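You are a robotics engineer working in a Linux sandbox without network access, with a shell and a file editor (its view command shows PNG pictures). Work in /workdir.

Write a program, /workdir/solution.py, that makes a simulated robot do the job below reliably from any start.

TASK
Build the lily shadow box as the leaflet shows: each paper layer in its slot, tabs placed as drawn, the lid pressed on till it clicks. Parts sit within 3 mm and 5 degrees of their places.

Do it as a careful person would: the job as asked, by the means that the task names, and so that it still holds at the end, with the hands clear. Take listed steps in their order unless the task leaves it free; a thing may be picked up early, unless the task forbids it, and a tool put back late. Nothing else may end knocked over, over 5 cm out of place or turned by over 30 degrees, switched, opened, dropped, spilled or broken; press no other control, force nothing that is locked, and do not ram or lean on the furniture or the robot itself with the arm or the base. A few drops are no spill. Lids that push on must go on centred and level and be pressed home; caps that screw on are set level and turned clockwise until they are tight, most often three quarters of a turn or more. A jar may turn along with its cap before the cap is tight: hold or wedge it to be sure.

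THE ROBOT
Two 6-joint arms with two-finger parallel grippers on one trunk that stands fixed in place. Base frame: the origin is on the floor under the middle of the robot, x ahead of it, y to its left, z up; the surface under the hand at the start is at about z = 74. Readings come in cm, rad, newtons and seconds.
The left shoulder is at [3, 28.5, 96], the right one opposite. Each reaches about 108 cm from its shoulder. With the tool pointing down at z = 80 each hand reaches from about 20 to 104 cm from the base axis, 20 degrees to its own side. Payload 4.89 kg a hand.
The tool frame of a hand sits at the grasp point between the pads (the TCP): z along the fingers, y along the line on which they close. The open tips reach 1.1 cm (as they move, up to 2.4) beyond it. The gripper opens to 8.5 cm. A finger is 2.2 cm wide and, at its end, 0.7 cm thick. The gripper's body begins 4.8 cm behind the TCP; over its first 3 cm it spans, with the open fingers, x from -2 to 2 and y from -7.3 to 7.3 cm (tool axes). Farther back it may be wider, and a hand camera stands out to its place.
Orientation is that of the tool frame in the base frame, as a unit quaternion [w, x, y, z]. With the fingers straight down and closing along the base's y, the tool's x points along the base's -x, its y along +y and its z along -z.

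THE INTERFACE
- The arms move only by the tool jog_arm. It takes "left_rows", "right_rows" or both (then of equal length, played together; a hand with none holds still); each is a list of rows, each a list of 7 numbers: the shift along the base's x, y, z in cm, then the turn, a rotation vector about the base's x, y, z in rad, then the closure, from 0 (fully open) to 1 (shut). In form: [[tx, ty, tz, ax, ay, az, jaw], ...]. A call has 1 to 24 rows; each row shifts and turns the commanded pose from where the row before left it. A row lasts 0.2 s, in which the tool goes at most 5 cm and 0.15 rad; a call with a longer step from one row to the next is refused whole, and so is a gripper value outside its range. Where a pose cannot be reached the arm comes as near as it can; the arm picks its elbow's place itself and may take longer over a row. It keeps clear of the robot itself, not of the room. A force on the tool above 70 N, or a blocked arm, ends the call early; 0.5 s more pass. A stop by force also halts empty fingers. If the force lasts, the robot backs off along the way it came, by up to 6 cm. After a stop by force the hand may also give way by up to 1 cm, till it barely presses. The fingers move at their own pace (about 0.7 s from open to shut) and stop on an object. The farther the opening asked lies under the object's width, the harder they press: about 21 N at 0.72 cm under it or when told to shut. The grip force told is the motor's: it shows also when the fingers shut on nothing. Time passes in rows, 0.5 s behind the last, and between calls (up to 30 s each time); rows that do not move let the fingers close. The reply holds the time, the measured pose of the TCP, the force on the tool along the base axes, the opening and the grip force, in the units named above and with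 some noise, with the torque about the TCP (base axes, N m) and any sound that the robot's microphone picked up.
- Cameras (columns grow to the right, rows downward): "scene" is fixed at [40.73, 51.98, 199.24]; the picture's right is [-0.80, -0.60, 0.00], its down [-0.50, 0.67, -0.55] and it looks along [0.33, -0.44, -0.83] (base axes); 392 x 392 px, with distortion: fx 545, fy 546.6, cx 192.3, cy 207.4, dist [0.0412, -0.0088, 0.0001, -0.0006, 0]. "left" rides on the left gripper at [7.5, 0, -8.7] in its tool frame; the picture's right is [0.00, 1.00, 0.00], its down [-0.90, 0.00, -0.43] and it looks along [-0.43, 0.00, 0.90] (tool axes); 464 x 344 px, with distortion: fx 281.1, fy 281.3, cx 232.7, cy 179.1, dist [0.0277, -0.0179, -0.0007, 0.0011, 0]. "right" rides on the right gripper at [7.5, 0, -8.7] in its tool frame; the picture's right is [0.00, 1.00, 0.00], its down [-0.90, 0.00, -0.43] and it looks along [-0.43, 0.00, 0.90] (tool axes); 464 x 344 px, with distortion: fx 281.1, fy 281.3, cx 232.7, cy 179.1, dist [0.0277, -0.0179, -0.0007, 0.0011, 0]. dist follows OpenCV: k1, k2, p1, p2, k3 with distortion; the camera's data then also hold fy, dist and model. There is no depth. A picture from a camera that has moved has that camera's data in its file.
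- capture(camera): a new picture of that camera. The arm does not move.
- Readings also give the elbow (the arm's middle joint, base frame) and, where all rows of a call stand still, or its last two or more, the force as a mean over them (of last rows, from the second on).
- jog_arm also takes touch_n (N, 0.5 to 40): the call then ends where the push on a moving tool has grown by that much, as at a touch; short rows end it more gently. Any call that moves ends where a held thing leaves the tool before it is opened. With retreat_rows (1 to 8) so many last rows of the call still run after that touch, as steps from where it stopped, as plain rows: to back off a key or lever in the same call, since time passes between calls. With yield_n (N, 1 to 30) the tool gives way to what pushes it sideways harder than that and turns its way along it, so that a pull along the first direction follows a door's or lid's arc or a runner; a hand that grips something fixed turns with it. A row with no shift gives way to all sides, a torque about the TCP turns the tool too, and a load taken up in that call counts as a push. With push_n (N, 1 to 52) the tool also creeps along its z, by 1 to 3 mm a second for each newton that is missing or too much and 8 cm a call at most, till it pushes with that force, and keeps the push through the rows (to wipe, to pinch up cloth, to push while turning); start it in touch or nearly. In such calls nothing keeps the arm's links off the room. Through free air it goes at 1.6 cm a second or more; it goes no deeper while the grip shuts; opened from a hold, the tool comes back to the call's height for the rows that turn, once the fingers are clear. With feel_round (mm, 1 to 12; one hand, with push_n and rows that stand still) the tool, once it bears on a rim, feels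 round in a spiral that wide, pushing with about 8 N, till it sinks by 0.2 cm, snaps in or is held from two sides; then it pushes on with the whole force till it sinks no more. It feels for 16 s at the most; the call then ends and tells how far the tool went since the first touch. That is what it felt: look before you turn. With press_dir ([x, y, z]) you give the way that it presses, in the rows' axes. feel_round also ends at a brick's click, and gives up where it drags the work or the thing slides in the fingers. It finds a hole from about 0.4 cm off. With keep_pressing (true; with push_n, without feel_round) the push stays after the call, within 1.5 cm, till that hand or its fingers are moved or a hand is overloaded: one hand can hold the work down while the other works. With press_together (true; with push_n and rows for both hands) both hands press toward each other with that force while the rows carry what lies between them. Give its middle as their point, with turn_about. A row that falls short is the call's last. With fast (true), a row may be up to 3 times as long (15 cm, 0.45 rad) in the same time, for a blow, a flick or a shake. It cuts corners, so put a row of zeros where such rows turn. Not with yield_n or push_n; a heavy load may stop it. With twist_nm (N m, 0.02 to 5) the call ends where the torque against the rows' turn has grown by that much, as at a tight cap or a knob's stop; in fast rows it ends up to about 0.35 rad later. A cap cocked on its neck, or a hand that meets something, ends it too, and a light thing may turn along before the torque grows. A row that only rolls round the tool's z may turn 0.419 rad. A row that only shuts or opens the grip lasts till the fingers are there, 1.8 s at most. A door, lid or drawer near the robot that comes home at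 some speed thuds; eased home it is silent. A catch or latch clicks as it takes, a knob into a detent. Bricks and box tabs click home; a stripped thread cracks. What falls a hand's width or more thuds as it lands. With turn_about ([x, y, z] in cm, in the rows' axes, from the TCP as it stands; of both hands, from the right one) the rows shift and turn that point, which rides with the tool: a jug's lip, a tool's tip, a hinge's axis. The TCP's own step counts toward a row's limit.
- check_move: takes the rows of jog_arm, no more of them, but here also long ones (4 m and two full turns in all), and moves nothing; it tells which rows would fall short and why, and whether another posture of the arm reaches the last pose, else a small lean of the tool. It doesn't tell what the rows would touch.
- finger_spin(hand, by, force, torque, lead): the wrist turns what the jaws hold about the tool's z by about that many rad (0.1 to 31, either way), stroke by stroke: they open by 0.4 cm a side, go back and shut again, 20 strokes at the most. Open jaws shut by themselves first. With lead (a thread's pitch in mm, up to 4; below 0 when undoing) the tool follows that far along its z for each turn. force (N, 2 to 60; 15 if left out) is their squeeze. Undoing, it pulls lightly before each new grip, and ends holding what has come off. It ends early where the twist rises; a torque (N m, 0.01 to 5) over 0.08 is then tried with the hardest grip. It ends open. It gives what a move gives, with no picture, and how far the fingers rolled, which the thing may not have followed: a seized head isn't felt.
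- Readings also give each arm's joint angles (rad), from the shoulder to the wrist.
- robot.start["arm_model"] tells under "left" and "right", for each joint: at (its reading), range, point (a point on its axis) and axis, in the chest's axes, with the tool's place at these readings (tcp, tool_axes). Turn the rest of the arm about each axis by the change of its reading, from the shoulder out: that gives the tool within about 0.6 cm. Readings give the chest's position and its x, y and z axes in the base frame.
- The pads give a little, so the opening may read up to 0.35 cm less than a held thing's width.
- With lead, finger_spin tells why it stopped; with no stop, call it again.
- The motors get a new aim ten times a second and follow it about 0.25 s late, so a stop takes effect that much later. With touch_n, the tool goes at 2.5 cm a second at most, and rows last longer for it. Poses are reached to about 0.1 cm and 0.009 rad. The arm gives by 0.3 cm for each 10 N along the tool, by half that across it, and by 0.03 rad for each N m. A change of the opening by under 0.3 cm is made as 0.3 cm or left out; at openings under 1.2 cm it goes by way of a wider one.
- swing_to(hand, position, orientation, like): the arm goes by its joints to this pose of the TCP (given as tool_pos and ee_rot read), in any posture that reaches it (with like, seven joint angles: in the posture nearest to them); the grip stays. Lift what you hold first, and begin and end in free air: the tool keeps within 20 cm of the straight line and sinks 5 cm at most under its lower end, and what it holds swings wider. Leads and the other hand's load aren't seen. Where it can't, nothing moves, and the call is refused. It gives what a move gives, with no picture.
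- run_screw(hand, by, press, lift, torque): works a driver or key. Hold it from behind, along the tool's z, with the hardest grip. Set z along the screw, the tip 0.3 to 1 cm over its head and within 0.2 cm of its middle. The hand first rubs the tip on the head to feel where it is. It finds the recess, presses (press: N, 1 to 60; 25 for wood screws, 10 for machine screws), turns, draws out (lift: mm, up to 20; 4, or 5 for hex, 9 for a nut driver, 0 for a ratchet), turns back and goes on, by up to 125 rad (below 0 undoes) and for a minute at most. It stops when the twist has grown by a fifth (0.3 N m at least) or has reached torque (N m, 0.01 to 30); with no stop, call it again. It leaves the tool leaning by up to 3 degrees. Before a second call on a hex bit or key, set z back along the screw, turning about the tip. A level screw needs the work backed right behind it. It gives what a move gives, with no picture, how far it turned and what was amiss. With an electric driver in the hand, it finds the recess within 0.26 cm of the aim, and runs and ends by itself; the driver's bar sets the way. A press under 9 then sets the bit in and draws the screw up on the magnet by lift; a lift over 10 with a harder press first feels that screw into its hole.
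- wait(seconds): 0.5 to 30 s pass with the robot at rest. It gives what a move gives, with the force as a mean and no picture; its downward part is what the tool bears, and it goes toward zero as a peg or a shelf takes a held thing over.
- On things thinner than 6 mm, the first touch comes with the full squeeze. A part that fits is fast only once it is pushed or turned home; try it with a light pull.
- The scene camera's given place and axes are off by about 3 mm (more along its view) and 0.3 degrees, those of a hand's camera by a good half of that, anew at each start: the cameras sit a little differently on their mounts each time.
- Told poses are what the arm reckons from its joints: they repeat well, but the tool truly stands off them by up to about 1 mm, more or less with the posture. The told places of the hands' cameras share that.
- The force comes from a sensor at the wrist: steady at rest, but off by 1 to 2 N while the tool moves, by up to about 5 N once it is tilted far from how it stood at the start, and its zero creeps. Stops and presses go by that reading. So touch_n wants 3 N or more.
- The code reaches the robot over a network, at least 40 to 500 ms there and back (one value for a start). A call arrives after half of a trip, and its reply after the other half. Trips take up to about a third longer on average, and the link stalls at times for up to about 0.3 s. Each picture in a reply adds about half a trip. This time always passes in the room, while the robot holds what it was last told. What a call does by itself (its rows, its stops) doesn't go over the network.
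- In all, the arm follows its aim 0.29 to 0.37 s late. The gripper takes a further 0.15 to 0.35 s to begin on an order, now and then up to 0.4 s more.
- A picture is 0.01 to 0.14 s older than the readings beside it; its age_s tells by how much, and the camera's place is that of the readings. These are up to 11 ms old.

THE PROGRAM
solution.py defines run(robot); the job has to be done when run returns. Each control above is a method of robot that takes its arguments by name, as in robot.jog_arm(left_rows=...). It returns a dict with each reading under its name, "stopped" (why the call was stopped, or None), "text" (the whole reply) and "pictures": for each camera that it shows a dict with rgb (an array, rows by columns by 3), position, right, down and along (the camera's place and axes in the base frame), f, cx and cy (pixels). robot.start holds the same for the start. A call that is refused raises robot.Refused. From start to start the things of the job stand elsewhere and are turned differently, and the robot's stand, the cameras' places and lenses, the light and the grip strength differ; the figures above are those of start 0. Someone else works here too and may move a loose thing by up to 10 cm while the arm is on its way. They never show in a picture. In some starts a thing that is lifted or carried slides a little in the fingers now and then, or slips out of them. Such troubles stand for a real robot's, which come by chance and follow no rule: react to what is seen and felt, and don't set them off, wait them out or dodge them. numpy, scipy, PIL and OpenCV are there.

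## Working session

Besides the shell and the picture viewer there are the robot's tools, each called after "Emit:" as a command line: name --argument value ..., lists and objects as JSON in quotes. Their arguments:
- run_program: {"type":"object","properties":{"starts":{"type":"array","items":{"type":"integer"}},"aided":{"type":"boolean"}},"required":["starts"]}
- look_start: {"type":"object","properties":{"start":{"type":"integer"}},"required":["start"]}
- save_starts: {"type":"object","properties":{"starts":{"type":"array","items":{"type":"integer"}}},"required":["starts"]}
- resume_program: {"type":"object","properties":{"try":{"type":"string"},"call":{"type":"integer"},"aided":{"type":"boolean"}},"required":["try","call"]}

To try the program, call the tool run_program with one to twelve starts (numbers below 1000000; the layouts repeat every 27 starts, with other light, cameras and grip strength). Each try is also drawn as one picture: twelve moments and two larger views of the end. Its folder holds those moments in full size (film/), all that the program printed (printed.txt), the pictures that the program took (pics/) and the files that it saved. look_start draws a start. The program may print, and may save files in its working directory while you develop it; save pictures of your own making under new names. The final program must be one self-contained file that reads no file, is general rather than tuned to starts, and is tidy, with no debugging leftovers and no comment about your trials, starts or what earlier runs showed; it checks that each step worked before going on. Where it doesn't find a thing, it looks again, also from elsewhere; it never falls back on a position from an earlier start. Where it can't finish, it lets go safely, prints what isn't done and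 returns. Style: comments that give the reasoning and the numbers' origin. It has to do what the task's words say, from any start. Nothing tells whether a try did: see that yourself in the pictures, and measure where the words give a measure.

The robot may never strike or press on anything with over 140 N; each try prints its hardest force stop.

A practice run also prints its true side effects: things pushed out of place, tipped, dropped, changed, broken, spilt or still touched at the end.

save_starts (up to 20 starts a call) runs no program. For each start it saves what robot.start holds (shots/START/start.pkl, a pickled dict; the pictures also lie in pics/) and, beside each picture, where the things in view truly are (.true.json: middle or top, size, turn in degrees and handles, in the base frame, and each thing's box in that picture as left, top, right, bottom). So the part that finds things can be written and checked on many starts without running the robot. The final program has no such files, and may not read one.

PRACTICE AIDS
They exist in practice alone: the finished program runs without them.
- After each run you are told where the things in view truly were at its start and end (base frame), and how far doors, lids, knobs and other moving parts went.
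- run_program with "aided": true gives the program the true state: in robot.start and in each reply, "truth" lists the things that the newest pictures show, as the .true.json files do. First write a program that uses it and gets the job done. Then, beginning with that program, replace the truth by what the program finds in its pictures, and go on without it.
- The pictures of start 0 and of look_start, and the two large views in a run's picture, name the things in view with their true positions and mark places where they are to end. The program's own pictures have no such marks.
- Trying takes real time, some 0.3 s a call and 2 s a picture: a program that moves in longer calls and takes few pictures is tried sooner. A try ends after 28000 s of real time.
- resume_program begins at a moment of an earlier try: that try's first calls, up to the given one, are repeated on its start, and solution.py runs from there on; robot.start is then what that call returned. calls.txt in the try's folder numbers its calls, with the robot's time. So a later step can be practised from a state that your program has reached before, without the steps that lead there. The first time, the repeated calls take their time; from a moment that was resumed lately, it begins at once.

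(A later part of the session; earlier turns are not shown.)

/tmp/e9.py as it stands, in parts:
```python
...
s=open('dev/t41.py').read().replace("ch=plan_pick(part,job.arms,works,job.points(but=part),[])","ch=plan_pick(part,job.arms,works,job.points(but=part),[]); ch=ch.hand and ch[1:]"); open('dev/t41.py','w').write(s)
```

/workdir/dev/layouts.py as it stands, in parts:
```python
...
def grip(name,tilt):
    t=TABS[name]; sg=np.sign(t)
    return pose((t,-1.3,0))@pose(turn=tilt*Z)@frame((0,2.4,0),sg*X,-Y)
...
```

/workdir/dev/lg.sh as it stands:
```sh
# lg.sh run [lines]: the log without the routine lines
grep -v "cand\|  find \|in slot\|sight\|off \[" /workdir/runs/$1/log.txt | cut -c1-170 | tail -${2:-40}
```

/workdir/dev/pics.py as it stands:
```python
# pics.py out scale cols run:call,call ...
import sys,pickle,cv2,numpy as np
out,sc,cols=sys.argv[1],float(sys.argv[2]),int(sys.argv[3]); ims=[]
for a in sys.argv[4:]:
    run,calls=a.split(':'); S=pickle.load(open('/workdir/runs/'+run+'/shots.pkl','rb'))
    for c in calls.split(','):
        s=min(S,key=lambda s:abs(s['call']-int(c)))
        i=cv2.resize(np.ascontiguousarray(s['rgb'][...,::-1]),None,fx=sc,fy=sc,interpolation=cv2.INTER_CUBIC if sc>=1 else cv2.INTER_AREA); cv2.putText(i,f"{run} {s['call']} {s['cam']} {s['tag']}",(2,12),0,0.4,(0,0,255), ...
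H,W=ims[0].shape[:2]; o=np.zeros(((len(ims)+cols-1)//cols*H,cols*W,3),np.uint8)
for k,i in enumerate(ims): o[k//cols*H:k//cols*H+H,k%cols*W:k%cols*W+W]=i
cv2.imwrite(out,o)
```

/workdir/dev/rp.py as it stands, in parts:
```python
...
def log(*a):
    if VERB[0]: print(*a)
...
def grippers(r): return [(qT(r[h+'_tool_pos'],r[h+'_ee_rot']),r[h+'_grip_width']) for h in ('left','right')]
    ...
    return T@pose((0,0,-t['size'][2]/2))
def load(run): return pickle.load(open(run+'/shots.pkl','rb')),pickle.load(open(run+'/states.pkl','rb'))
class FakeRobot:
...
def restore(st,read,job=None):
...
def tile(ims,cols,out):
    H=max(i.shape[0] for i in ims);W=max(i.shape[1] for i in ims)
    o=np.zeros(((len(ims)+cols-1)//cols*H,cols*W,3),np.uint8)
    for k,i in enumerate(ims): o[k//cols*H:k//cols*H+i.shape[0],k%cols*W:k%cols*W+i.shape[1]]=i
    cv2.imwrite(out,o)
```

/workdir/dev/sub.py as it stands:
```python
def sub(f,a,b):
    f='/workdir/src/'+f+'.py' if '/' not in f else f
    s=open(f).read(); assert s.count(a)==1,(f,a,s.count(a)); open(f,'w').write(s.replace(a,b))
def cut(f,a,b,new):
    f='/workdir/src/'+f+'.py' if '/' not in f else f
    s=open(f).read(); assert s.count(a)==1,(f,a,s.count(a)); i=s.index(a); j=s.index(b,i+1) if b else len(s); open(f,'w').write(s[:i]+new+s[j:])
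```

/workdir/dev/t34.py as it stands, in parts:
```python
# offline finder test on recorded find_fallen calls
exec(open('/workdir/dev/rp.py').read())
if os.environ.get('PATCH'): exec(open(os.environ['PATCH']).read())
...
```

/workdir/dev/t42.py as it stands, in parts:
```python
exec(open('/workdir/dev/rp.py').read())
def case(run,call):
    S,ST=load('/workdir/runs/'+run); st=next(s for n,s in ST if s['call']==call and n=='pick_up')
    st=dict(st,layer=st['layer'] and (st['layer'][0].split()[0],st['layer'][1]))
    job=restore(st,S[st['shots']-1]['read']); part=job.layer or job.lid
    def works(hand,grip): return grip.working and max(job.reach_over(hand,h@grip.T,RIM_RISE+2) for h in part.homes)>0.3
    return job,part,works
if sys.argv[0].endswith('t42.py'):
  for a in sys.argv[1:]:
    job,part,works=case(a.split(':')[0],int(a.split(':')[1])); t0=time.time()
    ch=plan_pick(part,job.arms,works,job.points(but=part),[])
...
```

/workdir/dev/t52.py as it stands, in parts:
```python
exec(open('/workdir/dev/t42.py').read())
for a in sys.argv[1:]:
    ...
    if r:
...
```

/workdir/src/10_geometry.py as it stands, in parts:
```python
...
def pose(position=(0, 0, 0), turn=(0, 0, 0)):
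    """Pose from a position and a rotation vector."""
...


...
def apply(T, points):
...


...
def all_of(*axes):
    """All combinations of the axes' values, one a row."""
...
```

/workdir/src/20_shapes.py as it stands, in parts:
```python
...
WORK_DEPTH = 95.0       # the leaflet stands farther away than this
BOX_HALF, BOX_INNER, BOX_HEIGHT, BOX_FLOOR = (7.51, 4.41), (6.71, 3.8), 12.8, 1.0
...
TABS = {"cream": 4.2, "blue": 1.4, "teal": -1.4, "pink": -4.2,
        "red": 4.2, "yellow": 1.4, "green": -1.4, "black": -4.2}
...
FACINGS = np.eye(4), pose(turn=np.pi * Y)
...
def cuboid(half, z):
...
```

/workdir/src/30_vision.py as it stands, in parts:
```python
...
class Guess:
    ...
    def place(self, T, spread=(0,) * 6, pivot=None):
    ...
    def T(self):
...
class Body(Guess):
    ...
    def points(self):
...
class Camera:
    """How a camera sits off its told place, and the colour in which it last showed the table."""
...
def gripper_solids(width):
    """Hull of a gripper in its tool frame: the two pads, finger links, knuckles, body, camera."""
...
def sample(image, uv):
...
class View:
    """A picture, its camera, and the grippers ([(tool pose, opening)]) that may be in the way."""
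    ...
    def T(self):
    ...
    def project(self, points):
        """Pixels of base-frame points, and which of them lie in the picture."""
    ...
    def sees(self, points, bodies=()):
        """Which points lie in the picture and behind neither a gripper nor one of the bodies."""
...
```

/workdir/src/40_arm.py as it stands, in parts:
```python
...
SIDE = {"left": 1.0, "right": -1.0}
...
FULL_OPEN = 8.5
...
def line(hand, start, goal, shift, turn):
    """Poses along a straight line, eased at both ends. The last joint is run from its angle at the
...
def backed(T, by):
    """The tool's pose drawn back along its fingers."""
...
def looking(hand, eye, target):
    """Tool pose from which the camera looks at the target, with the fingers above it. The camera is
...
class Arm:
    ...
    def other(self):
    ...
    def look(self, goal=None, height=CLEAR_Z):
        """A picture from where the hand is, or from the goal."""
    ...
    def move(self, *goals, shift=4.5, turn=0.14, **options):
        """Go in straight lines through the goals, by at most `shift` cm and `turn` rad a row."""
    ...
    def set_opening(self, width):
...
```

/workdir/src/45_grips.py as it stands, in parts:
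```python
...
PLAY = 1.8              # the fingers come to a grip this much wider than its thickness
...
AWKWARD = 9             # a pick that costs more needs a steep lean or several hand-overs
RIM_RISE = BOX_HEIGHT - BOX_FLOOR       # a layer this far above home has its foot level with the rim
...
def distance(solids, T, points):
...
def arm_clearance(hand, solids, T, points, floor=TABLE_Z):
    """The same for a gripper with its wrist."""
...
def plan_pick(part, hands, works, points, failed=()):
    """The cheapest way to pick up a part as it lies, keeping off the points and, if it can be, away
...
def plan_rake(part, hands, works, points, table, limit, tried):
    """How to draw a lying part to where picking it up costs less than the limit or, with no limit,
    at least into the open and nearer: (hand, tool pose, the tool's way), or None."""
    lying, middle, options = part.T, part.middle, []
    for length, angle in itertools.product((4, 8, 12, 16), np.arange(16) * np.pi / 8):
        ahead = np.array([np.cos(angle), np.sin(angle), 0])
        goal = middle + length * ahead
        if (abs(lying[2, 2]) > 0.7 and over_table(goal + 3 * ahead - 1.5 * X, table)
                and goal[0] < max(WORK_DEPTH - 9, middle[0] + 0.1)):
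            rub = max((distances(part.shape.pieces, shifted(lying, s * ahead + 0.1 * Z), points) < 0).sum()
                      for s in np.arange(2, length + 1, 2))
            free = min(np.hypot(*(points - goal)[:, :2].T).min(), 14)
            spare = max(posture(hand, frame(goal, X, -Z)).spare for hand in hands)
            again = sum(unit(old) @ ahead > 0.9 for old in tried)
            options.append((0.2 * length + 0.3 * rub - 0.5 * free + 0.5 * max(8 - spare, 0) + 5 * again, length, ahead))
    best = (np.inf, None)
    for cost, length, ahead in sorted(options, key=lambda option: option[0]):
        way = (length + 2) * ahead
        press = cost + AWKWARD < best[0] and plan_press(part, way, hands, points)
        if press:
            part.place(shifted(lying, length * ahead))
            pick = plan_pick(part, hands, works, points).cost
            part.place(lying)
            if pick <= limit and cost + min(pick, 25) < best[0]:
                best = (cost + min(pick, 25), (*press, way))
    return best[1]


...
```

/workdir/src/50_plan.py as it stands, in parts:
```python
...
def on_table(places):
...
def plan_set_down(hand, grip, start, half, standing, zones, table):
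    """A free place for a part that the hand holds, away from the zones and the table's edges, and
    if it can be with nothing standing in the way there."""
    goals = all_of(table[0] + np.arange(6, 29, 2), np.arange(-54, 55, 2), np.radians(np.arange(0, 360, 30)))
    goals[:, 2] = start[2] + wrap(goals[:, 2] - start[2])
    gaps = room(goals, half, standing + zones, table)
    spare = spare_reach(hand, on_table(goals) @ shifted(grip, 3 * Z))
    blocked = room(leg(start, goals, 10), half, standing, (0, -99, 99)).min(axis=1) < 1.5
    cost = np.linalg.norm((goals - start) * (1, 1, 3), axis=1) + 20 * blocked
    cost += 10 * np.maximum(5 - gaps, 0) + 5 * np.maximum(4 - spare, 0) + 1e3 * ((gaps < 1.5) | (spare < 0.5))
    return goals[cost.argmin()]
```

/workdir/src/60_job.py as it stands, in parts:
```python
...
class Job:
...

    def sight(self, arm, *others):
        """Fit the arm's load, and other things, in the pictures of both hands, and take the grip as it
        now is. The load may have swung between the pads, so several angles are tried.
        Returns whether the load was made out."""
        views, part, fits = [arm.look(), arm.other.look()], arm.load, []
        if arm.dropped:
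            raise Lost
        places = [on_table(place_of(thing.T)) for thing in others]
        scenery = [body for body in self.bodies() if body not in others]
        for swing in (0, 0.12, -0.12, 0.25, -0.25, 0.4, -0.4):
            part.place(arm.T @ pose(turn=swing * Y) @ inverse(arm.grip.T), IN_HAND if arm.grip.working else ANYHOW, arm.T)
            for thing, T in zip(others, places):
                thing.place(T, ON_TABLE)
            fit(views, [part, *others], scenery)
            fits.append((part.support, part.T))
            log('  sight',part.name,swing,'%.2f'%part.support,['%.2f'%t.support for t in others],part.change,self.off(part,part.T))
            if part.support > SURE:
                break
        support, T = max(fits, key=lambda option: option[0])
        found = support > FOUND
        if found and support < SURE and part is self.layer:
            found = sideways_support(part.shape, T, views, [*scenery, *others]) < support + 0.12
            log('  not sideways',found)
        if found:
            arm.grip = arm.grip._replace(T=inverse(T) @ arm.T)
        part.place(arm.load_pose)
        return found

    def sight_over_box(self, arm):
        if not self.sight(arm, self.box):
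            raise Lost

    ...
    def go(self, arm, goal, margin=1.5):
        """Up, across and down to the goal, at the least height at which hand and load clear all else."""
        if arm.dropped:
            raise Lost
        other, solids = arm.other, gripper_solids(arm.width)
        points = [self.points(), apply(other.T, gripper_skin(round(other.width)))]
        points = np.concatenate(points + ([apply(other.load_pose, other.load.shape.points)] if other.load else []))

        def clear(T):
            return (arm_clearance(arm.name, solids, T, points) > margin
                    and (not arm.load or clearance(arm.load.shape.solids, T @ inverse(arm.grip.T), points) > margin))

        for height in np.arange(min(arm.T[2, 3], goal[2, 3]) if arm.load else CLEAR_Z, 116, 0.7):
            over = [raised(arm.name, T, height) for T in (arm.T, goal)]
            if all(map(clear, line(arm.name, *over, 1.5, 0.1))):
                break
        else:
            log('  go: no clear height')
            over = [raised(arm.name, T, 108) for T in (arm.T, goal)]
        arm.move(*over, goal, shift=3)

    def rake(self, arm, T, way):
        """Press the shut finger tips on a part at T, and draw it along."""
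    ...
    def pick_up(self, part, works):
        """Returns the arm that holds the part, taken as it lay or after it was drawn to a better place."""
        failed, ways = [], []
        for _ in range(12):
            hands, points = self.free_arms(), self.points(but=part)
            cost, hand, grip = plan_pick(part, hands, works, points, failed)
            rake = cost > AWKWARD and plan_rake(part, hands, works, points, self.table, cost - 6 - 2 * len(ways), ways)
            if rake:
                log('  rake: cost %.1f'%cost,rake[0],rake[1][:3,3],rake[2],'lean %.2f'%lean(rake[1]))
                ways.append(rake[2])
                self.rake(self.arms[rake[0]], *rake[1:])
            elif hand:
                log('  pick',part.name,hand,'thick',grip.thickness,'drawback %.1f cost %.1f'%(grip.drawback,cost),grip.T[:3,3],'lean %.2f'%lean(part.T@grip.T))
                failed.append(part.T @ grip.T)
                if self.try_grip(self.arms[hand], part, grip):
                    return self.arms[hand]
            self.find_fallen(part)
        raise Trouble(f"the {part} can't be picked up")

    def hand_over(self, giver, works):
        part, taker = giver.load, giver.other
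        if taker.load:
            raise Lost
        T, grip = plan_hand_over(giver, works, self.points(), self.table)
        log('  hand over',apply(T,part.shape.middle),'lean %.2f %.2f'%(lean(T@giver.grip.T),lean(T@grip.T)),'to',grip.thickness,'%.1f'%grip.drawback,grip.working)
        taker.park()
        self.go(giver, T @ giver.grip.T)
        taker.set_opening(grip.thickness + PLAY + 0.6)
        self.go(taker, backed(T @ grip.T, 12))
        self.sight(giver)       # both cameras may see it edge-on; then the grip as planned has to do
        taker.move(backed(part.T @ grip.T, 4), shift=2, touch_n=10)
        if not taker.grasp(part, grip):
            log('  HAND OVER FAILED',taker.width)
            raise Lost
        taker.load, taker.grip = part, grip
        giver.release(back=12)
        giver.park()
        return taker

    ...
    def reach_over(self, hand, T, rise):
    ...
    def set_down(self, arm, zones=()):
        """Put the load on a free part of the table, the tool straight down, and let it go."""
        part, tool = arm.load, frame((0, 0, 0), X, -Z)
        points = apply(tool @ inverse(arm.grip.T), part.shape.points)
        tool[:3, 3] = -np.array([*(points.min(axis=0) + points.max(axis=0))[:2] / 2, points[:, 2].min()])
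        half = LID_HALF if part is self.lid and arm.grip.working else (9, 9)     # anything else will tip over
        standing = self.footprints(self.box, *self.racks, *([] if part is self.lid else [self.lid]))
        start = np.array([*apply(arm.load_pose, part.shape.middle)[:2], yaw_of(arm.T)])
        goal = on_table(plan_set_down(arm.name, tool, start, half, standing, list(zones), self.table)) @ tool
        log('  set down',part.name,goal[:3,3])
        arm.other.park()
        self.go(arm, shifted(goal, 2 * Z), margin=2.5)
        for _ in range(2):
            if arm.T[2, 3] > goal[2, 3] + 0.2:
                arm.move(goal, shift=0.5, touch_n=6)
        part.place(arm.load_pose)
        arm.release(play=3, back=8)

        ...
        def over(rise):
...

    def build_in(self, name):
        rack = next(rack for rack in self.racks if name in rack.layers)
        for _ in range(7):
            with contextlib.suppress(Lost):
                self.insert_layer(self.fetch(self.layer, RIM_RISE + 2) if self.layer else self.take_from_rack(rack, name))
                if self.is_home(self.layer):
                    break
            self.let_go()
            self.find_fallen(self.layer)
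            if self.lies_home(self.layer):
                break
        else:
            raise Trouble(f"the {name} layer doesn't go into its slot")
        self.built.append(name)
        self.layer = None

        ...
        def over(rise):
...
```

Emit:
run_program --starts '[1,2,6,11,18,4,9,23]' --aided true

```text
start 1: the program ran to its end; ended at 616 s after 266 calls; force stops 0; side effects: none; picture: runs/026_start1/film.png
truly, at the start (base frame, cm): shadow box middle [89.9, -4.8, 80.4], turned -112.0 degrees; black paper layer middle [73.9, -27.5, 81.6], turned -74.0 degrees; green paper layer middle [77.7, 25.9, 81.6], turned -118.0 degrees; yellow paper layer middle [85.4, -24.2, 81.6], turned -74.0 degrees; red paper layer middle [67.5, 31.3, 81.6], turned -118.0 degrees; pink paper layer middle [79.6, -25.9, 81.6], turned -74.0 degrees; teal paper layer middle [83.0, 23.1, 81.6], turned -118.0 degrees; blue paper layer middle [72.8, 28.5, 81.6], turned -118.0 degrees; cream paper layer middle [68.1, -29.2, 81.6], turned -74.0 degrees; shadow box lid middle [67.8, 4.2, 76.9], turned 115.0 degrees; slotted rack middle [75.3, 27.2, 75.1], turned -118.0 degrees
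truly, at the end (base frame, cm): shadow box middle [72.4, -0.1, 80.4], turned -90.0 degrees; black paper layer middle [73.8, -27.7, 81.6], turned -74.0 degrees; green paper layer middle [77.7, 25.9, 81.6], turned -118.0 degrees; yellow paper layer middle [85.4, -24.4, 81.6], turned -74.0 degrees; red paper layer middle [67.5, 31.3, 81.6], turned -118.0 degrees; pink paper layer middle [79.6, -26.0, 81.6], turned -74.0 degrees; teal paper layer middle [83.0, 23.1, 81.6], turned -118.0 degrees; blue paper layer middle [72.8, 28.5, 81.6], turned -118.0 degrees; cream paper layer middle [75.5, -0.2, 81.8], turned -90.0 degrees; shadow box lid middle [86.6, 41.9, 76.9], turned 150.0 degrees; slotted rack middle [75.3, 27.2, 75.1], turned -118.0 degrees
Not done: practice ends, drops 3. Not in place: blue layer, teal layer, pink layer, red layer, yellow layer, green layer, black layer, lid.

start 2: the program ran to its end; ended at 1274 s after 477 calls; force stops 0; side effects: none; picture: runs/026_start2/film.png
truly, at the start (base frame, cm): shadow box middle [86.7, 1.5, 80.4], turned -95.0 degrees; black paper layer middle [71.4, -21.9, 81.6], turned -98.0 degrees; green paper layer middle [86.2, 35.3, 81.6], turned -71.0 degrees; yellow paper layer middle [83.3, -23.5, 81.6], turned -98.0 degrees; red paper layer middle [75.3, 31.5, 81.6], turned -71.0 degrees; pink paper layer middle [77.3, -22.7, 81.6], turned -98.0 degrees; teal paper layer middle [91.9, 37.3, 81.6], turned -71.0 degrees; blue paper layer middle [81.0, 33.5, 81.6], turned -71.0 degrees; cream paper layer middle [65.4, -21.1, 81.6], turned -98.0 degrees; shadow box lid middle [70.3, 5.8, 76.9], turned -61.0 degrees; slotted rack middle [74.1, -22.3, 75.1], turned -98.0 degrees
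truly, at the end (base frame, cm): shadow box middle [72.6, 0.1, 80.4], turned -89.0 degrees; black paper layer middle [71.4, -21.9, 81.6], turned -98.0 degrees; green paper layer middle [86.2, 35.3, 81.6], turned -71.0 degrees; yellow paper layer middle [83.3, -23.5, 81.6], turned -98.0 degrees; pink paper layer middle [77.3, -22.7, 81.6], turned -98.0 degrees; teal paper layer middle [91.9, 37.3, 81.6], turned -71.0 degrees; cream paper layer middle [75.8, 0.1, 81.8], turned -89.0 degrees; shadow box lid middle [67.0, 20.1, 76.9], turned -90.0 degrees
Not done: practice ends, drops 4. Not in place: blue layer, teal layer, pink layer, red layer, yellow layer, green layer, black layer, lid.

start 6: the program ran to its end; ended at 991 s after 454 calls; force stops 1, the hardest at 93 N; side effects: none; picture: runs/026_start6/film.png
truly, at the start (base frame, cm): shadow box middle [77.3, -3.2, 80.4], turned 84.0 degrees; black paper layer middle [71.1, -37.8, 81.6], turned -101.0 degrees; green paper layer middle [84.7, 17.9, 81.6], turned -109.0 degrees; yellow paper layer middle [82.8, -40.0, 81.6], turned -101.0 degrees; red paper layer middle [73.8, 21.6, 81.6], turned -109.0 degrees; pink paper layer middle [76.9, -38.9, 81.6], turned -101.0 degrees; teal paper layer middle [90.4, 15.9, 81.6], turned -109.0 degrees; blue paper layer middle [79.5, 19.7, 81.6], turned -109.0 degrees; cream paper layer middle [65.2, -36.6, 81.6], turned -101.0 degrees; shadow box lid middle [69.6, -18.9, 76.9], turned -6.0 degrees; slotted rack middle [82.1, 18.8, 75.1], turned -109.0 degrees
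truly, at the end (base frame, cm): shadow box middle [71.9, -0.1, 80.4], turned 88.0 degrees; black paper layer middle [71.1, -37.8, 81.6], turned -101.0 degrees; green paper layer middle [84.7, 17.9, 81.6], turned -109.0 degrees; yellow paper layer middle [82.8, -40.0, 81.6], turned -101.0 degrees; red paper layer middle [73.8, 21.6, 81.6], turned -109.0 degrees; pink paper layer middle [76.9, -38.9, 81.6], turned -101.0 degrees; teal paper layer middle [90.4, 15.9, 81.6], turned -109.0 degrees; blue paper layer middle [79.5, 19.7, 81.6], turned -109.0 degrees; cream paper layer middle [68.8, 0.1, 81.8], turned 88.0 degrees; shadow box lid middle [69.6, -19.0, 76.9], turned -6.0 degrees; slotted rack middle [73.8, -38.3, 75.1], turned -101.0 degrees
Not done: practice ends, drops 4. Not in place: blue layer, teal layer, pink layer, red layer, yellow layer, green layer, black layer, lid.

start 11: the program ran to its end; ended at 640 s after 288 calls; force stops 0; side effects: none; picture: runs/026_start11/film.png
truly, at the start (base frame, cm): shadow box middle [88.1, -5.4, 80.4], turned -95.0 degrees; black paper layer middle [73.2, -26.1, 81.6], turned -116.0 degrees; green paper layer middle [77.5, 20.3, 81.6], turned -55.0 degrees; yellow paper layer middle [83.9, -31.4, 81.6], turned -116.0 degrees; red paper layer middle [68.1, 13.6, 81.6], turned -55.0 degrees; pink paper layer middle [78.5, -28.7, 81.6], turned -116.0 degrees; teal paper layer middle [82.4, 23.7, 81.6], turned -55.0 degrees; blue paper layer middle [73.0, 17.0, 81.6], turned -55.0 degrees; cream paper layer middle [67.8, -23.4, 81.6], turned -116.0 degrees; shadow box lid middle [73.0, -2.0, 76.9], turned -3.0 degrees; slotted rack middle [75.6, -27.3, 75.1], turned -116.0 degrees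; slotted rack middle [75.3, 18.7, 75.1], turned -55.0 degrees
truly, at the end (base frame, cm): shadow box middle [70.2, -4.0, 80.4], turned -89.0 degrees; black paper layer middle [73.2, -26.0, 81.6], turned -116.0 degrees; green paper layer middle [77.5, 20.3, 81.6], turned -55.0 degrees; yellow paper layer middle [83.9, -31.4, 81.6], turned -116.0 degrees; red paper layer middle [68.1, 13.6, 81.6], turned -55.0 degrees; pink paper layer middle [78.5, -28.7, 81.6], turned -116.0 degrees; teal paper layer middle [82.4, 23.7, 81.6], turned -55.0 degrees; blue paper layer middle [73.0, 17.0, 81.6], turned -55.0 degrees; cream paper layer middle [73.3, -3.9, 81.8], turned -89.0 degrees; shadow box lid middle [72.7, -46.1, 76.9], turned -30.0 degrees; slotted rack middle [75.7, -27.3, 75.1], turned -116.0 degrees
Not done: practice ends, drops 4. Not in place: blue layer, teal layer, pink layer, red layer, yellow layer, green layer, black layer, lid.

start 18: the program ran to its end; ended at 1140 s after 507 calls; force stops 0; side effects: none; picture: runs/026_start18/film.png
truly, at the start (base frame, cm): shadow box middle [88.7, -0.1, 80.4], turned 34.0 degrees; black paper layer middle [76.2, -27.6, 81.6], turned -102.0 degrees; green paper layer middle [79.6, 22.9, 81.6], turned -76.0 degrees; yellow paper layer middle [88.0, -30.2, 81.6], turned -102.0 degrees; red paper layer middle [68.4, 20.1, 81.6], turned -76.0 degrees; pink paper layer middle [82.1, -28.9, 81.6], turned -102.0 degrees; teal paper layer middle [85.4, 24.4, 81.6], turned -76.0 degrees; blue paper layer middle [74.2, 21.6, 81.6], turned -76.0 degrees; cream paper layer middle [70.4, -26.4, 81.6], turned -102.0 degrees; shadow box lid middle [70.0, -6.0, 76.9], turned -120.0 degrees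; slotted rack middle [78.9, -28.2, 75.1], turned -102.0 degrees
truly, at the end (base frame, cm): shadow box middle [72.8, 0.8, 80.4], turned 87.0 degrees; black paper layer middle [76.1, -29.4, 81.6], turned -96.0 degrees; green paper layer middle [79.6, 22.9, 81.6], turned -76.0 degrees; yellow paper layer middle [88.1, -30.6, 81.6], turned -96.0 degrees; red paper layer middle [68.4, 20.1, 81.6], turned -76.0 degrees; pink paper layer middle [82.1, -30.0, 81.6], turned -96.0 degrees; teal paper layer middle [85.4, 24.4, 81.6], turned -76.0 degrees; blue paper layer middle [74.2, 21.6, 81.6], turned -76.0 degrees; cream paper layer middle [69.7, 0.8, 81.8], turned 87.0 degrees; shadow box lid middle [72.9, -46.0, 76.9], turned 180.0 degrees
Not done: practice ends, drops 4. Not in place: blue layer, teal layer, pink layer, red layer, yellow layer, green layer, black layer, lid.

start 4: the program ran to its end; ended at 739 s after 322 calls; force stops 0; side effects: none; picture: runs/026_start4/film.png
truly, at the start (base frame, cm): shadow box middle [88.8, 2.2, 80.4], turned 97.0 degrees; black paper layer middle [71.0, -26.3, 81.6], turned -80.0 degrees; green paper layer middle [86.2, 26.4, 81.6], turned -95.0 degrees; yellow paper layer middle [82.8, -24.1, 81.6], turned -80.0 degrees; red paper layer middle [74.7, 27.3, 81.6], turned -95.0 degrees; pink paper layer middle [76.9, -25.2, 81.6], turned -80.0 degrees; teal paper layer middle [92.2, 25.9, 81.6], turned -95.0 degrees; blue paper layer middle [80.6, 26.8, 81.6], turned -95.0 degrees; cream paper layer middle [65.1, -27.3, 81.6], turned -80.0 degrees; shadow box lid middle [73.1, -4.0, 76.9], turned 81.0 degrees; slotted rack middle [73.7, -25.8, 75.1], turned -80.0 degrees; slotted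 rack middle [83.4, 26.6, 75.1], turned -95.0 degrees
truly, at the end (base frame, cm): shadow box middle [73.1, 2.2, 80.4], turned 90.0 degrees; black paper layer middle [71.0, -26.3, 81.6], turned -80.0 degrees; green paper layer middle [86.2, 26.4, 81.6], turned -95.0 degrees; yellow paper layer middle [82.8, -24.1, 81.6], turned -80.0 degrees; red paper layer middle [74.7, 27.3, 81.6], turned -95.0 degrees; pink paper layer middle [76.9, -25.2, 81.6], turned -80.0 degrees; teal paper layer middle [92.2, 25.9, 81.6], turned -95.0 degrees; blue paper layer middle [80.6, 26.8, 81.6], turned -95.0 degrees; cream paper layer middle [69.9, 2.1, 81.8], turned 90.0 degrees; shadow box lid middle [78.5, -44.0, 76.9], turned 0.0 degrees; slotted rack middle [73.7, -25.8, 75.1], turned -80.0 degrees
Not done: practice ends, drops 4. Not in place: blue layer, teal layer, pink layer, red layer, yellow layer, green layer, black layer, lid.

start 9: the program ran to its end; ended at 1002 s after 421 calls; force stops 0; side effects: none; picture: runs/026_start9/film.png
truly, at the start (base frame, cm): shadow box middle [87.4, 5.0, 80.4], turned 162.0 degrees; black paper layer middle [75.9, -16.4, 81.6], turned -122.0 degrees; green paper layer middle [92.7, 25.1, 81.6], turned -96.0 degrees; yellow paper layer middle [86.1, -22.7, 81.6], turned -122.0 degrees; red paper layer middle [81.2, 26.4, 81.6], turned -96.0 degrees; pink paper layer middle [81.0, -19.6, 81.6], turned -122.0 degrees; teal paper layer middle [98.7, 24.4, 81.6], turned -96.0 degrees; blue paper layer middle [87.2, 25.7, 81.6], turned -96.0 degrees; cream paper layer middle [70.8, -13.3, 81.6], turned -122.0 degrees; shadow box lid middle [66.7, 15.3, 76.9], turned -75.0 degrees; slotted rack middle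 [78.3, -17.9, 75.1], turned -122.0 degrees; slotted rack middle [90.0, 25.4, 75.1], turned -96.0 degrees
truly, at the end (base frame, cm): shadow box middle [71.5, 5.9, 80.4], turned 90.0 degrees; black paper layer middle [76.0, -16.6, 81.6], turned -122.0 degrees; green paper layer middle [92.7, 25.1, 81.6], turned -96.0 degrees; yellow paper layer middle [86.1, -22.7, 81.6], turned -122.0 degrees; red paper layer middle [81.2, 26.4, 81.6], turned -96.0 degrees; pink paper layer middle [81.0, -19.6, 81.6], turned -122.0 degrees; teal paper layer middle [98.7, 24.4, 81.6], turned -96.0 degrees; blue paper layer middle [87.2, 25.7, 81.6], turned -96.0 degrees; cream paper layer middle [68.3, 5.9, 81.8], turned 90.0 degrees; shadow box lid middle [72.5, 52.0, 76.9], turned 180.0 degrees
Not done: practice ends, drops 4. Not in place: blue layer, teal layer, pink layer, red layer, yellow layer, green layer, black layer, lid.

start 23: the program ran to its end; ended at 1381 s after 526 calls; force stops 0; side effects: none; picture: runs/026_start23/film.png
truly, at the start (base frame, cm): shadow box middle [97.6, -2.9, 80.4], turned -12.0 degrees; black paper layer middle [74.5, -23.2, 81.6], turned -91.0 degrees; green paper layer middle [81.1, 21.7, 81.6], turned -74.0 degrees; yellow paper layer middle [86.5, -23.5, 81.6], turned -91.0 degrees; red paper layer middle [70.1, 18.4, 81.6], turned -74.0 degrees; pink paper layer middle [80.5, -23.3, 81.6], turned -91.0 degrees; teal paper layer middle [86.9, 23.3, 81.6], turned -74.0 degrees; blue paper layer middle [75.8, 20.1, 81.6], turned -74.0 degrees; cream paper layer middle [68.5, -23.1, 81.6], turned -91.0 degrees; shadow box lid middle [73.4, -6.6, 76.9], turned 171.0 degrees; slotted rack middle [78.5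, 20.9, 75.1], turned -74.0 degrees; slotted rack middle [77.3, -23.3, 75.1], turned -91.0 degrees
truly, at the end (base frame, cm): shadow box middle [71.9, -1.9, 80.4], turned -91.0 degrees; black paper layer middle [74.3, -24.0, 81.6], turned -93.0 degrees; green paper layer middle [81.1, 21.7, 81.6], turned -74.0 degrees; yellow paper layer middle [86.3, -24.5, 81.6], turned -93.0 degrees; red paper layer middle [70.1, 18.4, 81.6], turned -74.0 degrees; pink paper layer middle [80.3, -24.3, 81.6], turned -93.0 degrees; teal paper layer middle [86.9, 23.3, 81.6], turned -74.0 degrees; blue paper layer middle [75.8, 20.1, 81.6], turned -74.0 degrees; cream paper layer middle [84.1, -4.3, 74.2], turned -161.0 degrees; shadow box lid middle [77.5, -42.0, 76.9], turned 0.0 degrees
Not done: the cream layer can't be picked up. Not in place: cream layer, blue layer, teal layer, pink layer, red layer, yellow layer, green layer, black layer, lid.
```

```bash
cd /workdir; sh dev/lg.sh 026_start6 200 | grep -v "fallen\|confirm\|lift cost" | awk '/TEST DROP/{p=1} p' | cut -c1-150; echo; sh dev/lg.sh 026_start23 200 | grep -v "fallen\|confirm\|lift cost" | awk '/TEST DROP/{p=1} p' | cut -c1-150
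```

```text
 58 TEST DROP cream [ 67.85  -6.63 105.26] width 0.0
 59 LOST cream [ 67.85  -6.63 105.26]
 67       TRUTH cream paper layer [65.2, -36.6, 81.6] -> [81.0, -16.5, 76.3] -99.0 110
 85   pick cream right thick 2.4 drawback 4.5 cost 11.4 [ 4.2  -1.32  2.42] lean 0.16
 93   lift [-0.04 -0.04  2.86] [-0.01  0.   -0.  ] 2.39
 94   hand over [ 78.5   0.  101. ] lean 1.02 0.75 to 0.4 2.0 False
100   not sideways True
107   HAND OVER FAILED 2.79
111   set down cream [80.04 -8.1  76.56]
114    [stopped: stopped in row 4 (right hand): the force on the tool passed its limit at 93 N (the readings are from after the]
117    [heard: thud]
126       TRUTH cream paper layer [78.3, -0.2, 101.1] -> [84.8, -1.2, 74.2] 180.0 90
144   pick cream right thick 2.4 drawback 4.0 cost 16.4 [4.2  0.32 1.89] lean 0.49
152   lift [ 0.01 -1.09  1.93] [-0.01 -0.    0.  ] 2.39
153   hand over [ 78.5   0.  101. ] lean 0.66 0.45 to 0.4 2.9 False
160   not sideways True
169   hand over [ 78.5   0.  101. ] lean 0.66 0.61 to 0.4 2.0 False
184   hand over [ 78.5   0.  101. ] lean 0.61 0.71 to 0.4 0.8 True
201 TEST DROP cream [ 75.04   6.17 104.15] width 0.0
202 LOST cream [ 75.04   6.18 104.15]
212       TRUTH cream paper layer [78.6, -0.4, 100.7] -> [76.6, -0.5, 89.1] 119.0 59
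230   pick cream right thick 0.4 drawback 2.0 cost 7.1 [ -7.4  -12.12   0.  ] lean 0.96
238   lift [ 0.1  -0.25  2.74] [-0.01  0.01 -0.  ] 0.4
239   hand over [ 78.5   0.  101. ] lean 0.61 0.71 to 0.4 0.8 True
257 TEST DROP cream [ 69.44   3.68 105.52] width 0.0
258 LOST cream [ 69.44   3.68 105.52]
286   pick cream right thick 0.4 drawback 2.0 cost 6.6 [ 7.4  -4.75  0.  ] lean 0.85
294   lift [1.21 1.   2.07] [ 0.    0.01 -0.01] 0.37
295   hand over [ 78.5   0.  101. ] lean 0.68 0.91 to 0.4 0.0 True
310   HAND OVER FAILED 2.79
314   set down cream [83.55 -4.01 88.17]
327       TRUTH cream paper layer [78.6, -1.7, 100.1] -> [87.3, -11.4, 74.2] 90.0 90
345   pick cream right thick 2.4 drawback 3.8 cost 13.8 [ 4.2  -0.78 -2.37] lean 0.24
353   lift [-0.04 -0.03  2.63] [-0.  0. -0.] 2.39
354   hand over [ 78.5   0.  101. ] lean 0.77 0.82 to 0.4 2.9 False
369   hand over [ 78.5   0.  101. ] lean 0.73 0.89 to 0.4 0.8 True
387 TEST DROP cream [ 74.72  -1.06 107.48] width 0.0
388 LOST cream [ 74.72  -1.06 107.48]
417   pick cream right thick 0.4 drawback 0.0 cost 1.7 [3.9 1.1 0. ] lean 0.87
426   lift [ 0.02 -0.04  2.52] [ 0. -0.  0.] 0.4
437     entered [-0.02 10.27  0.04] [ 0.5  0.4 -0.3]
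441     down [ 0.02  0.08 -0.01] [ 0.  -0.4  3.6]
448   home? cream 0.41 ERR [-0.04 -0.02 -0.01] tilt 0/0

 81 TEST DROP cream [ 73.62 -11.43 105.33] width 0.0
 82 LOST cream [ 73.62 -11.43 105.33]
108   pick cream left thick 0.4 drawback 0.0 cost 1.7 [3.9 1.1 0. ] lean 0.88
117   lift [-0.01  0.06  2.56] [-0.01  0.   -0.  ] 0.41
121 TEST DROP cream [ 74.62  -3.33 107.42] width 0.0
122 LOST cream [ 74.62  -3.33 107.42]
133       TRUTH cream paper layer [73.7, -2.2, 89.7] -> [76.5, -2.0, 89.2] -59.0 55
149   pick cream left thick 0.4 drawback 0.8 cost 5.2 [3.31 1.3  0.  ] lean 1.15
158   lift [0.06 0.15 2.54] [ 0. -0.  0.] 0.41
162 TEST DROP cream [ 77.55  -2.89 105.93] width 0.0
163 LOST cream [ 77.55  -2.89 105.93]
174       TRUTH cream paper layer [76.5, -2.0, 89.2] -> [87.5, -4.4, 74.2] -161.0 90
190   rake: cost inf left [91.62 -6.91 76.93] [-4.24 -4.24  0.  ] lean 0.35
197   raked [ 87.63 -11.01  76.54] [2.6 4.1 9. ]
202       TRUTH cream paper layer [87.5, -4.4, 74.2] -> [84.6, -7.7, 74.2] -164.0 90
218   rake: cost inf left [86.83 -4.26 76.91] [0. 6. 0.] lean 0.35
225   raked [86.87  1.57 76.52] [-1.2 -4.6  9.5]
230       TRUTH cream paper layer [84.6, -7.7, 74.2] -> [84.8, -2.5, 74.2] -162.0 90
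246   rake: cost inf right [89.37 -5.35 76.85] [-0. -6.  0.] lean 0.00
251   raked [ 89.47 -11.23  76.59] [-0.7  4.1 10.5]
255       TRUTH cream paper layer [84.8, -2.5, 74.2] -> [85.0, -7.6, 74.2] -164.0 90
273   rake: cost inf right [87.27 -4.77 76.91] [0. 6. 0.] lean 0.35
279   raked [87.37  1.17 76.57] [ 0.5 -3.3  9.3]
283       TRUTH cream paper layer [85.0, -7.6, 74.2] -> [85.4, -2.6, 74.2] -161.0 90
301   rake: cost inf left [89.6  -5.06 76.92] [-0. -6.  0.] lean 0.35
308   raked [ 89.77 -10.97  76.53] [-1.4  4.7 10.4]
313       TRUTH cream paper layer [85.4, -2.6, 74.2] -> [86.0, -7.7, 74.2] -163.0 90
329   rake: cost inf right [88.74 -4.48 76.81] [-4.24  4.24  0.  ] lean 0.00
334   raked [84.72 -0.34 76.59] [ 5.5 -3.3  9.5]
338       TRUTH cream paper layer [86.0, -7.6, 74.2] -> [84.9, -3.7, 74.2] -145.0 90
356   rake: cost inf left [89.65 -4.79 76.93] [-0. -6.  0.] lean 0.35
363   raked [ 89.86 -10.63  76.58] [-0.1  5.  10.1]
368       TRUTH cream paper layer [84.9, -3.7, 74.2] -> [85.7, -7.8, 74.2] -150.0 90
384   rake: cost inf right [87.11 -4.35 77.01] [0. 6. 0.] lean 0.35
390   raked [87.23  1.67 76.55] [-0.1 -3.5  8.5]
394       TRUTH cream paper layer [85.7, -7.8, 74.2] -> [86.1, -2.6, 74.2] -148.0 90
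412   rake: cost inf left [90.74 -3.97 76.93] [-4.24 -4.24  0.  ] lean 0.35
419   raked [86.64 -8.13 76.52] [2.5 3.3 9.8]
424       TRUTH cream paper layer [86.1, -2.6, 74.2] -> [84.3, -5.5, 74.2] -156.0 90
440   rake: cost inf right [89.22 -7.93 76.83] [-4.24  4.24  0.  ] lean 0.00
445   raked [85.15 -3.83 76.59] [ 3.2 -3.9  9.6]
467   rake: cost inf right [87.37 -5.04 76.93] [2.3  5.54 0.  ] lean 0.35
472   raked [89.65  0.51 76.53] [-1.  -3.2  9.2]
477       TRUTH cream paper layer [84.3, -5.4, 74.2] -> [86.8, -0.7, 74.2] -155.0 90
495   rake: cost inf right [88.56 -4.47 76.82] [-4.24 -4.24  0.  ] lean 0.00
500   raked [84.4  -8.64 76.6 ] [ 3.1  3.5 10. ]
504       TRUTH cream paper layer [86.8, -0.7, 74.2] -> [84.1, -4.3, 74.2] -161.0 90
```

```bash
cd /workdir; awk '$1>=94 && $1<=110' runs/026_start6/log.txt | cut -c1-170; awk '$1>=295 && $1<=310' runs/026_start6/log.txt | cut -c1-170; python dev/pics.py view/a.png 0.8 4 026_start6:99,100,301,302 026_start23:184,186,188,190; python - <<'E'
import json,glob
o=[]
for f in sorted(glob.glob('/workdir/shots/*/pics/*scene.true.json')):
    for t in json.load(open(f)) if isinstance(json.load(open(f)),list) else json.load(open(f)).get('things',[]):
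        if 'leaf' in t['name']: o.append((t['centre'],t['size'],t['yaw']))
print(len(o)); print(o[:6])
E
```

```text
 94   hand over [ 78.5   0.  101. ] lean 1.02 0.75 to 0.4 2.0 False
100   sight cream 0 0.74 [] [-0.13 -2.2  -0.37 -0.01  0.01  0.01] ERR [-0.09  1.54  1.71] tilt 83/83
100   sight cream 0.12 0.67 [] [ 0.6   2.11 -0.29 -0.08 -0.11  0.1 ] ERR [ 1.05 -1.29 -0.82] tilt 88/83
100   sight cream -0.12 0.44 [] [ 0.14  0.95 -0.2  -0.01  0.05 -0.02] ERR [-0.11 -0.92 -0.51] tilt 85/83
100   sight cream 0.25 0.26 [] [ 0.19  0.49 -0.63 -0.04 -0.04  0.02] ERR [ 0.88  0.17 -0.69] tilt 76/83
100   sight cream -0.25 0.46 [] [ 0.16  1.06 -0.11  0.07  0.18 -0.1 ] ERR [-0.48 -1.38 -1.08] tilt 81/83
100   sight cream 0.4 0.20 [] [-0.06  0.51 -0.24  0.03 -0.01  0.08] ERR [ 1.79  0.97 -0.88] tilt 72/83
100   sight cream -0.4 0.33 [] [-0.26 -0.3   0.06 -0.02 -0.03  0.04] ERR [-0.78 -1.07  1.83] tilt 101/83
100   not sideways True
107   HAND OVER FAILED 2.79
295   hand over [ 78.5   0.  101. ] lean 0.68 0.91 to 0.4 0.0 True
303   sight cream 0 0.91 [] [-0.02  0.03 -0.07  0.   -0.11 -0.  ] ERR [-0.12  0.73  0.67] tilt 59/128
310   HAND OVER FAILED 2.79
0
[]
```

View /workdir/view/a.png

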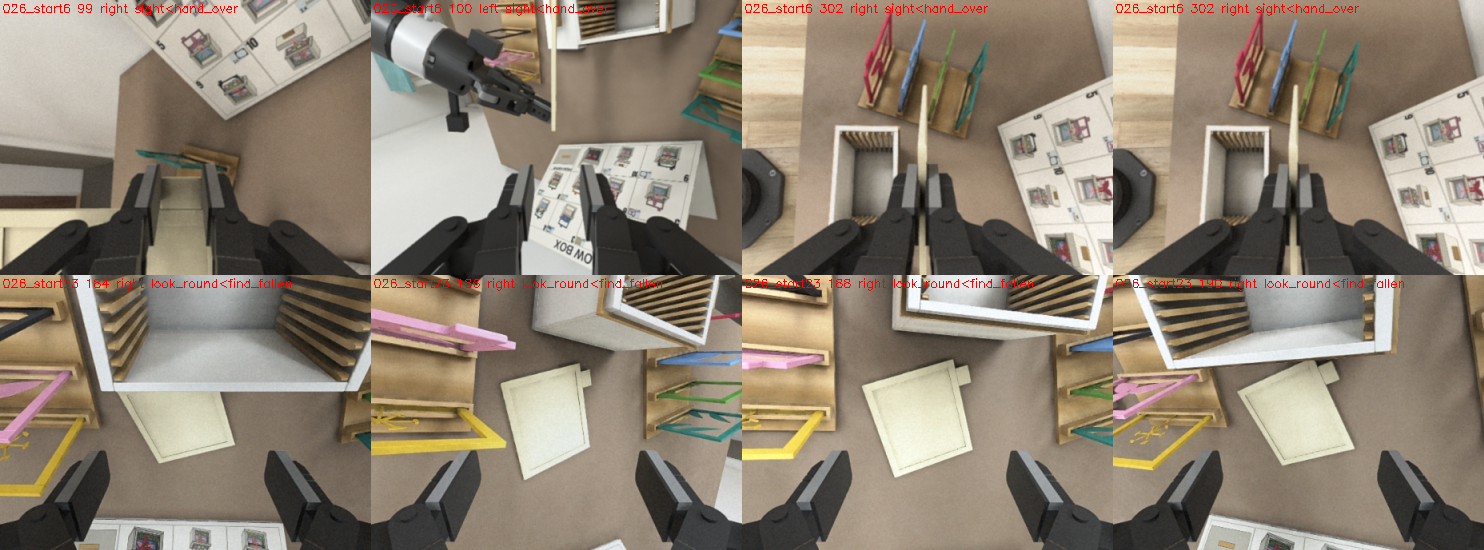

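```bash
cd /workdir; cat > dev/t60.py <<'E'
exec(open('/workdir/dev/rp.py').read())
seen={}; ims=[]
for run in sorted(glob.glob('runs/0[12]*_start*'))[::-1]:
    n=int(run.split('start')[1])%27
    if n in seen or not os.path.exists(run+'/shots.pkl'): continue
    S=pickle.load(open(run+'/shots.pkl','rb'))
    if len(S)<4 or 'survey' not in S[0]['tag']: continue
    seen[n]=1; cams={h:Camera() for h in SIDE}
    V=[View(s,cams[s['cam']],grippers(s['read'])) for s in S[:4]]
    xs,ys=np.arange(112,84,-0.25),np.arange(35,-35,-0.25); P=all_of(xs,ys,[74]).reshape(len(xs),len(ys),3)
    acc=[]
    for v in V:
        ok=v.sees(P.reshape(-1,3)).reshape(P.shape[:2]); c=sample(v.image,v.project(P)[0]); c[~ok]=np.nan; acc.append(c)
    im=np.nan_to_num(np.nanmean(acc,axis=0)); im=np.ascontiguousarray(np.clip(im*140,0,255).astype(np.uint8)[...,::-1])
    for x in (95,100,105): im[int((112-x)*4),::6]=(0,0,255)
    cv2.putText(im,str(n),(2,12),0,0.45,(0,255,255),1); ims.append((n,im))
tile([i for _,i in sorted(ims,key=lambda a:a[0])],5,'view/a.png'); print(len(ims))
E
python dev/t60.py 2>/dev/null
```

```text
27
```

View /workdir/view/a.png

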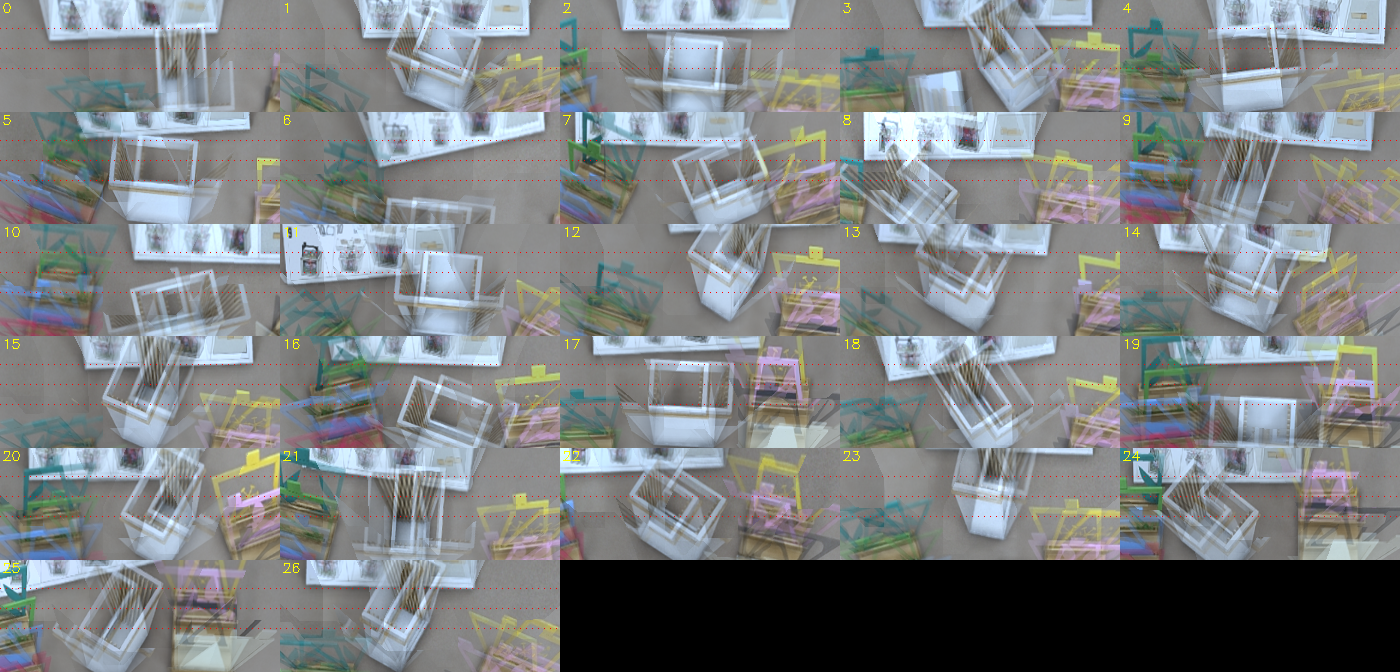

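```bash
cd /workdir; python - <<'E'
exec(open('dev/sub.py').read())
sub('45_grips',"goal[0] < max(WORK_DEPTH - 9, middle[0] + 0.1)","goal[0] < max(WORK_DEPTH - 4, middle[0] + 0.1)")
sub('50_plan','''    """A free place for a part that the hand holds, away from the zones and the table's edges, and
    if it can be with nothing standing in the way there."""''','''    """Places for a part that the hand holds, the best first: free ones, away from the zones and the
    table's edges, and with nothing standing in the way there."""''')
sub('50_plan',"    return goals[cost.argmin()]","    return goals[np.argsort(cost)[:400]]")
sub('60_job','''        goal = on_table(plan_set_down(arm.name, tool, start, half, standing, list(zones), self.table)) @ tool
''','''        goals = on_table(plan_set_down(arm.name, tool, start, half, standing, list(zones), self.table)) @ tool
        solids, others = gripper_solids(arm.width + 3), self.points()
        goal = next((T for T in goals if arm_clearance(arm.name, solids, T, others, floor=0) > 1.4), goals[0])
''')
sub('60_job','''        arm.move(*over, goal, shift=3)

''','''        if all(map(clear, line(arm.name, over[1], goal, 1.5, 0.1))):
            arm.move(*over, goal, shift=3)
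        else:
            log('  go: felt')
            arm.move(*over, shift=3)
            arm.move(goal, shift=3, touch_n=15)

''')
sub('60_job','''"""Up, across and down to the goal, at the least height at which hand and load clear all else."""''',
'''"""Up, across and down to the goal, at the least height at which hand and load clear all else.
        Where the way down is narrow, it is felt."""''')
sub('60_job','''    def sight(self, arm, *others):
        """Fit the arm's load, and other things, in the pictures of both hands, and take the grip as it
        now is. The load may have swung between the pads, so several angles are tried.
        Returns whether the load was made out."""
        views, part, fits = [arm.look(), arm.other.look()], arm.load, []''','''    def sight(self, arm, others=(), earlier=()):
        """Fit the arm's load, and other things, in new pictures of both hands and any earlier ones, and
        take the grip as it now is. The load may have swung between the pads, so several angles are
        tried. Returns whether the load was made out."""
        views, part, fits = [*earlier, arm.look(), arm.other.look()], arm.load, []''')
sub('60_job',"self.sight(arm, self.box)","self.sight(arm, [self.box])")
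sub('60_job','''        taker.set_opening(grip.thickness + PLAY + 0.6)
        self.go(taker, backed(T @ grip.T, 12))
        self.sight(giver)       # both cameras may see it edge-on; then the grip as planned has to do
''','''        # From their grips both hands may see a layer edge-on, so the taker first looks from aside.
        middle = apply(T, part.shape.middle)
        taker.set_opening(FULL_OPEN)
        views = [taker.look(looking(taker.name, middle + (x, y * taker.side, z), middle), 107)
                 for x, y, z in ((-22, 15, 11), (6, 24, 15))]
        taker.set_opening(grip.thickness + PLAY + 0.6)
        self.go(taker, backed(T @ grip.T, 12))
        self.sight(giver, earlier=views)        # if it isn't made out, the grip as planned has to do
''')
E
cat > dev/t61.py <<'E'
# random flat layers: does the loop of picks and rakes come to a grip?
exec(open('/workdir/dev/rp.py').read())
name=sys.argv[1]
for run in sys.argv[2:]:
    S,ST=load('/workdir/runs/'+run); st=[s for n,s in ST if n=='build_in'][list(TABS).index(name)]
    st=dict(st,layer=(name,np.eye(4))); job=restore(st,S[st['shots']-1]['read']); part=job.layer
    for r in job.racks: r.layers.pop(name,None)
    def works(hand,grip): return grip.working and max(job.reach_over(hand,h@grip.T,RIM_RISE+2) for h in part.homes)>0.3
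    rng=np.random.default_rng(len(run)+int(run.split('start')[1])); points=job.points(but=part)
    def put(c,R): part.place(pose(c)@R@pose(-part.shape.middle))
    def free(): return distance(part.shape.solids,part.T,points)>0.1
    for k in range(6):
        while True:
            c=np.array([job.box.T[0,3]+rng.normal(3,11),job.box.T[1,3]+rng.normal(-6,14),74.3]); R=pose(turn=rng.uniform(0,7)*Z)@FACINGS[rng.integers(2)]; put(c,R)
            if free() and job.table[0]+1<c[0]<96 and distance([cuboid(BOX_HALF,(0,12))],job.box.T,[c])>0: break
        ways=[]; t0=time.time(); c0=c.copy()
        for _ in range(7):
            cost,h,g=plan_pick(part,job.arms,works,points,[])
            r=cost>AWKWARD and plan_rake(part,job.arms,works,points,job.table,cost-6-2*len(ways),ways)
            if not r: break
            ways.append(r[2]); d=r[2]*rng.uniform(.72,.95)/20
            for _ in range(20):
                put(c+d,R)
                if free(): c=c+d
            put(c,R)
        print(run,c0[:2],'->',c[:2],'rakes',len(ways),'cost %.1f'%cost,'%.0fs'%(time.time()-t0),'FAIL' if not h else '',flush=True)
E
export OMP_NUM_THREADS=1; python dev/t52.py 026_start23:190; (timeout 500 python dev/t61.py cream 026_start23 026_start1 026_start2 026_start4 026_start9 021_start19 021_start20 > /tmp/a.txt 2>&1 & timeout 500 python dev/t61.py cream 026_start6 026_start11 026_start18 022_start3 022_start7 022_start8 021_start12 > /tmp/b.txt 2>&1; wait); cat /tmp/a.txt /tmp/b.txt | wc -l;  cat /tmp/a.txt /tmp/b.txt | grep -v "rakes [01] .*s $"
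```

```text
026_start23:190 [87.44 -4.47 74.23] inf None None 0.0s 6.1s ('left', array([89.57, -0.9 , 76.94]), array([3.83, 9.24, 0.  ]), '0.35')
   then 12.6 left (2.4, 3, array([ 4.2 , -0.4 , -2.17]), '0.00')
69
022_start7 [95.97 -7.63] -> [87.22 -6.55] rakes 2 cost 14.6 20s 
```

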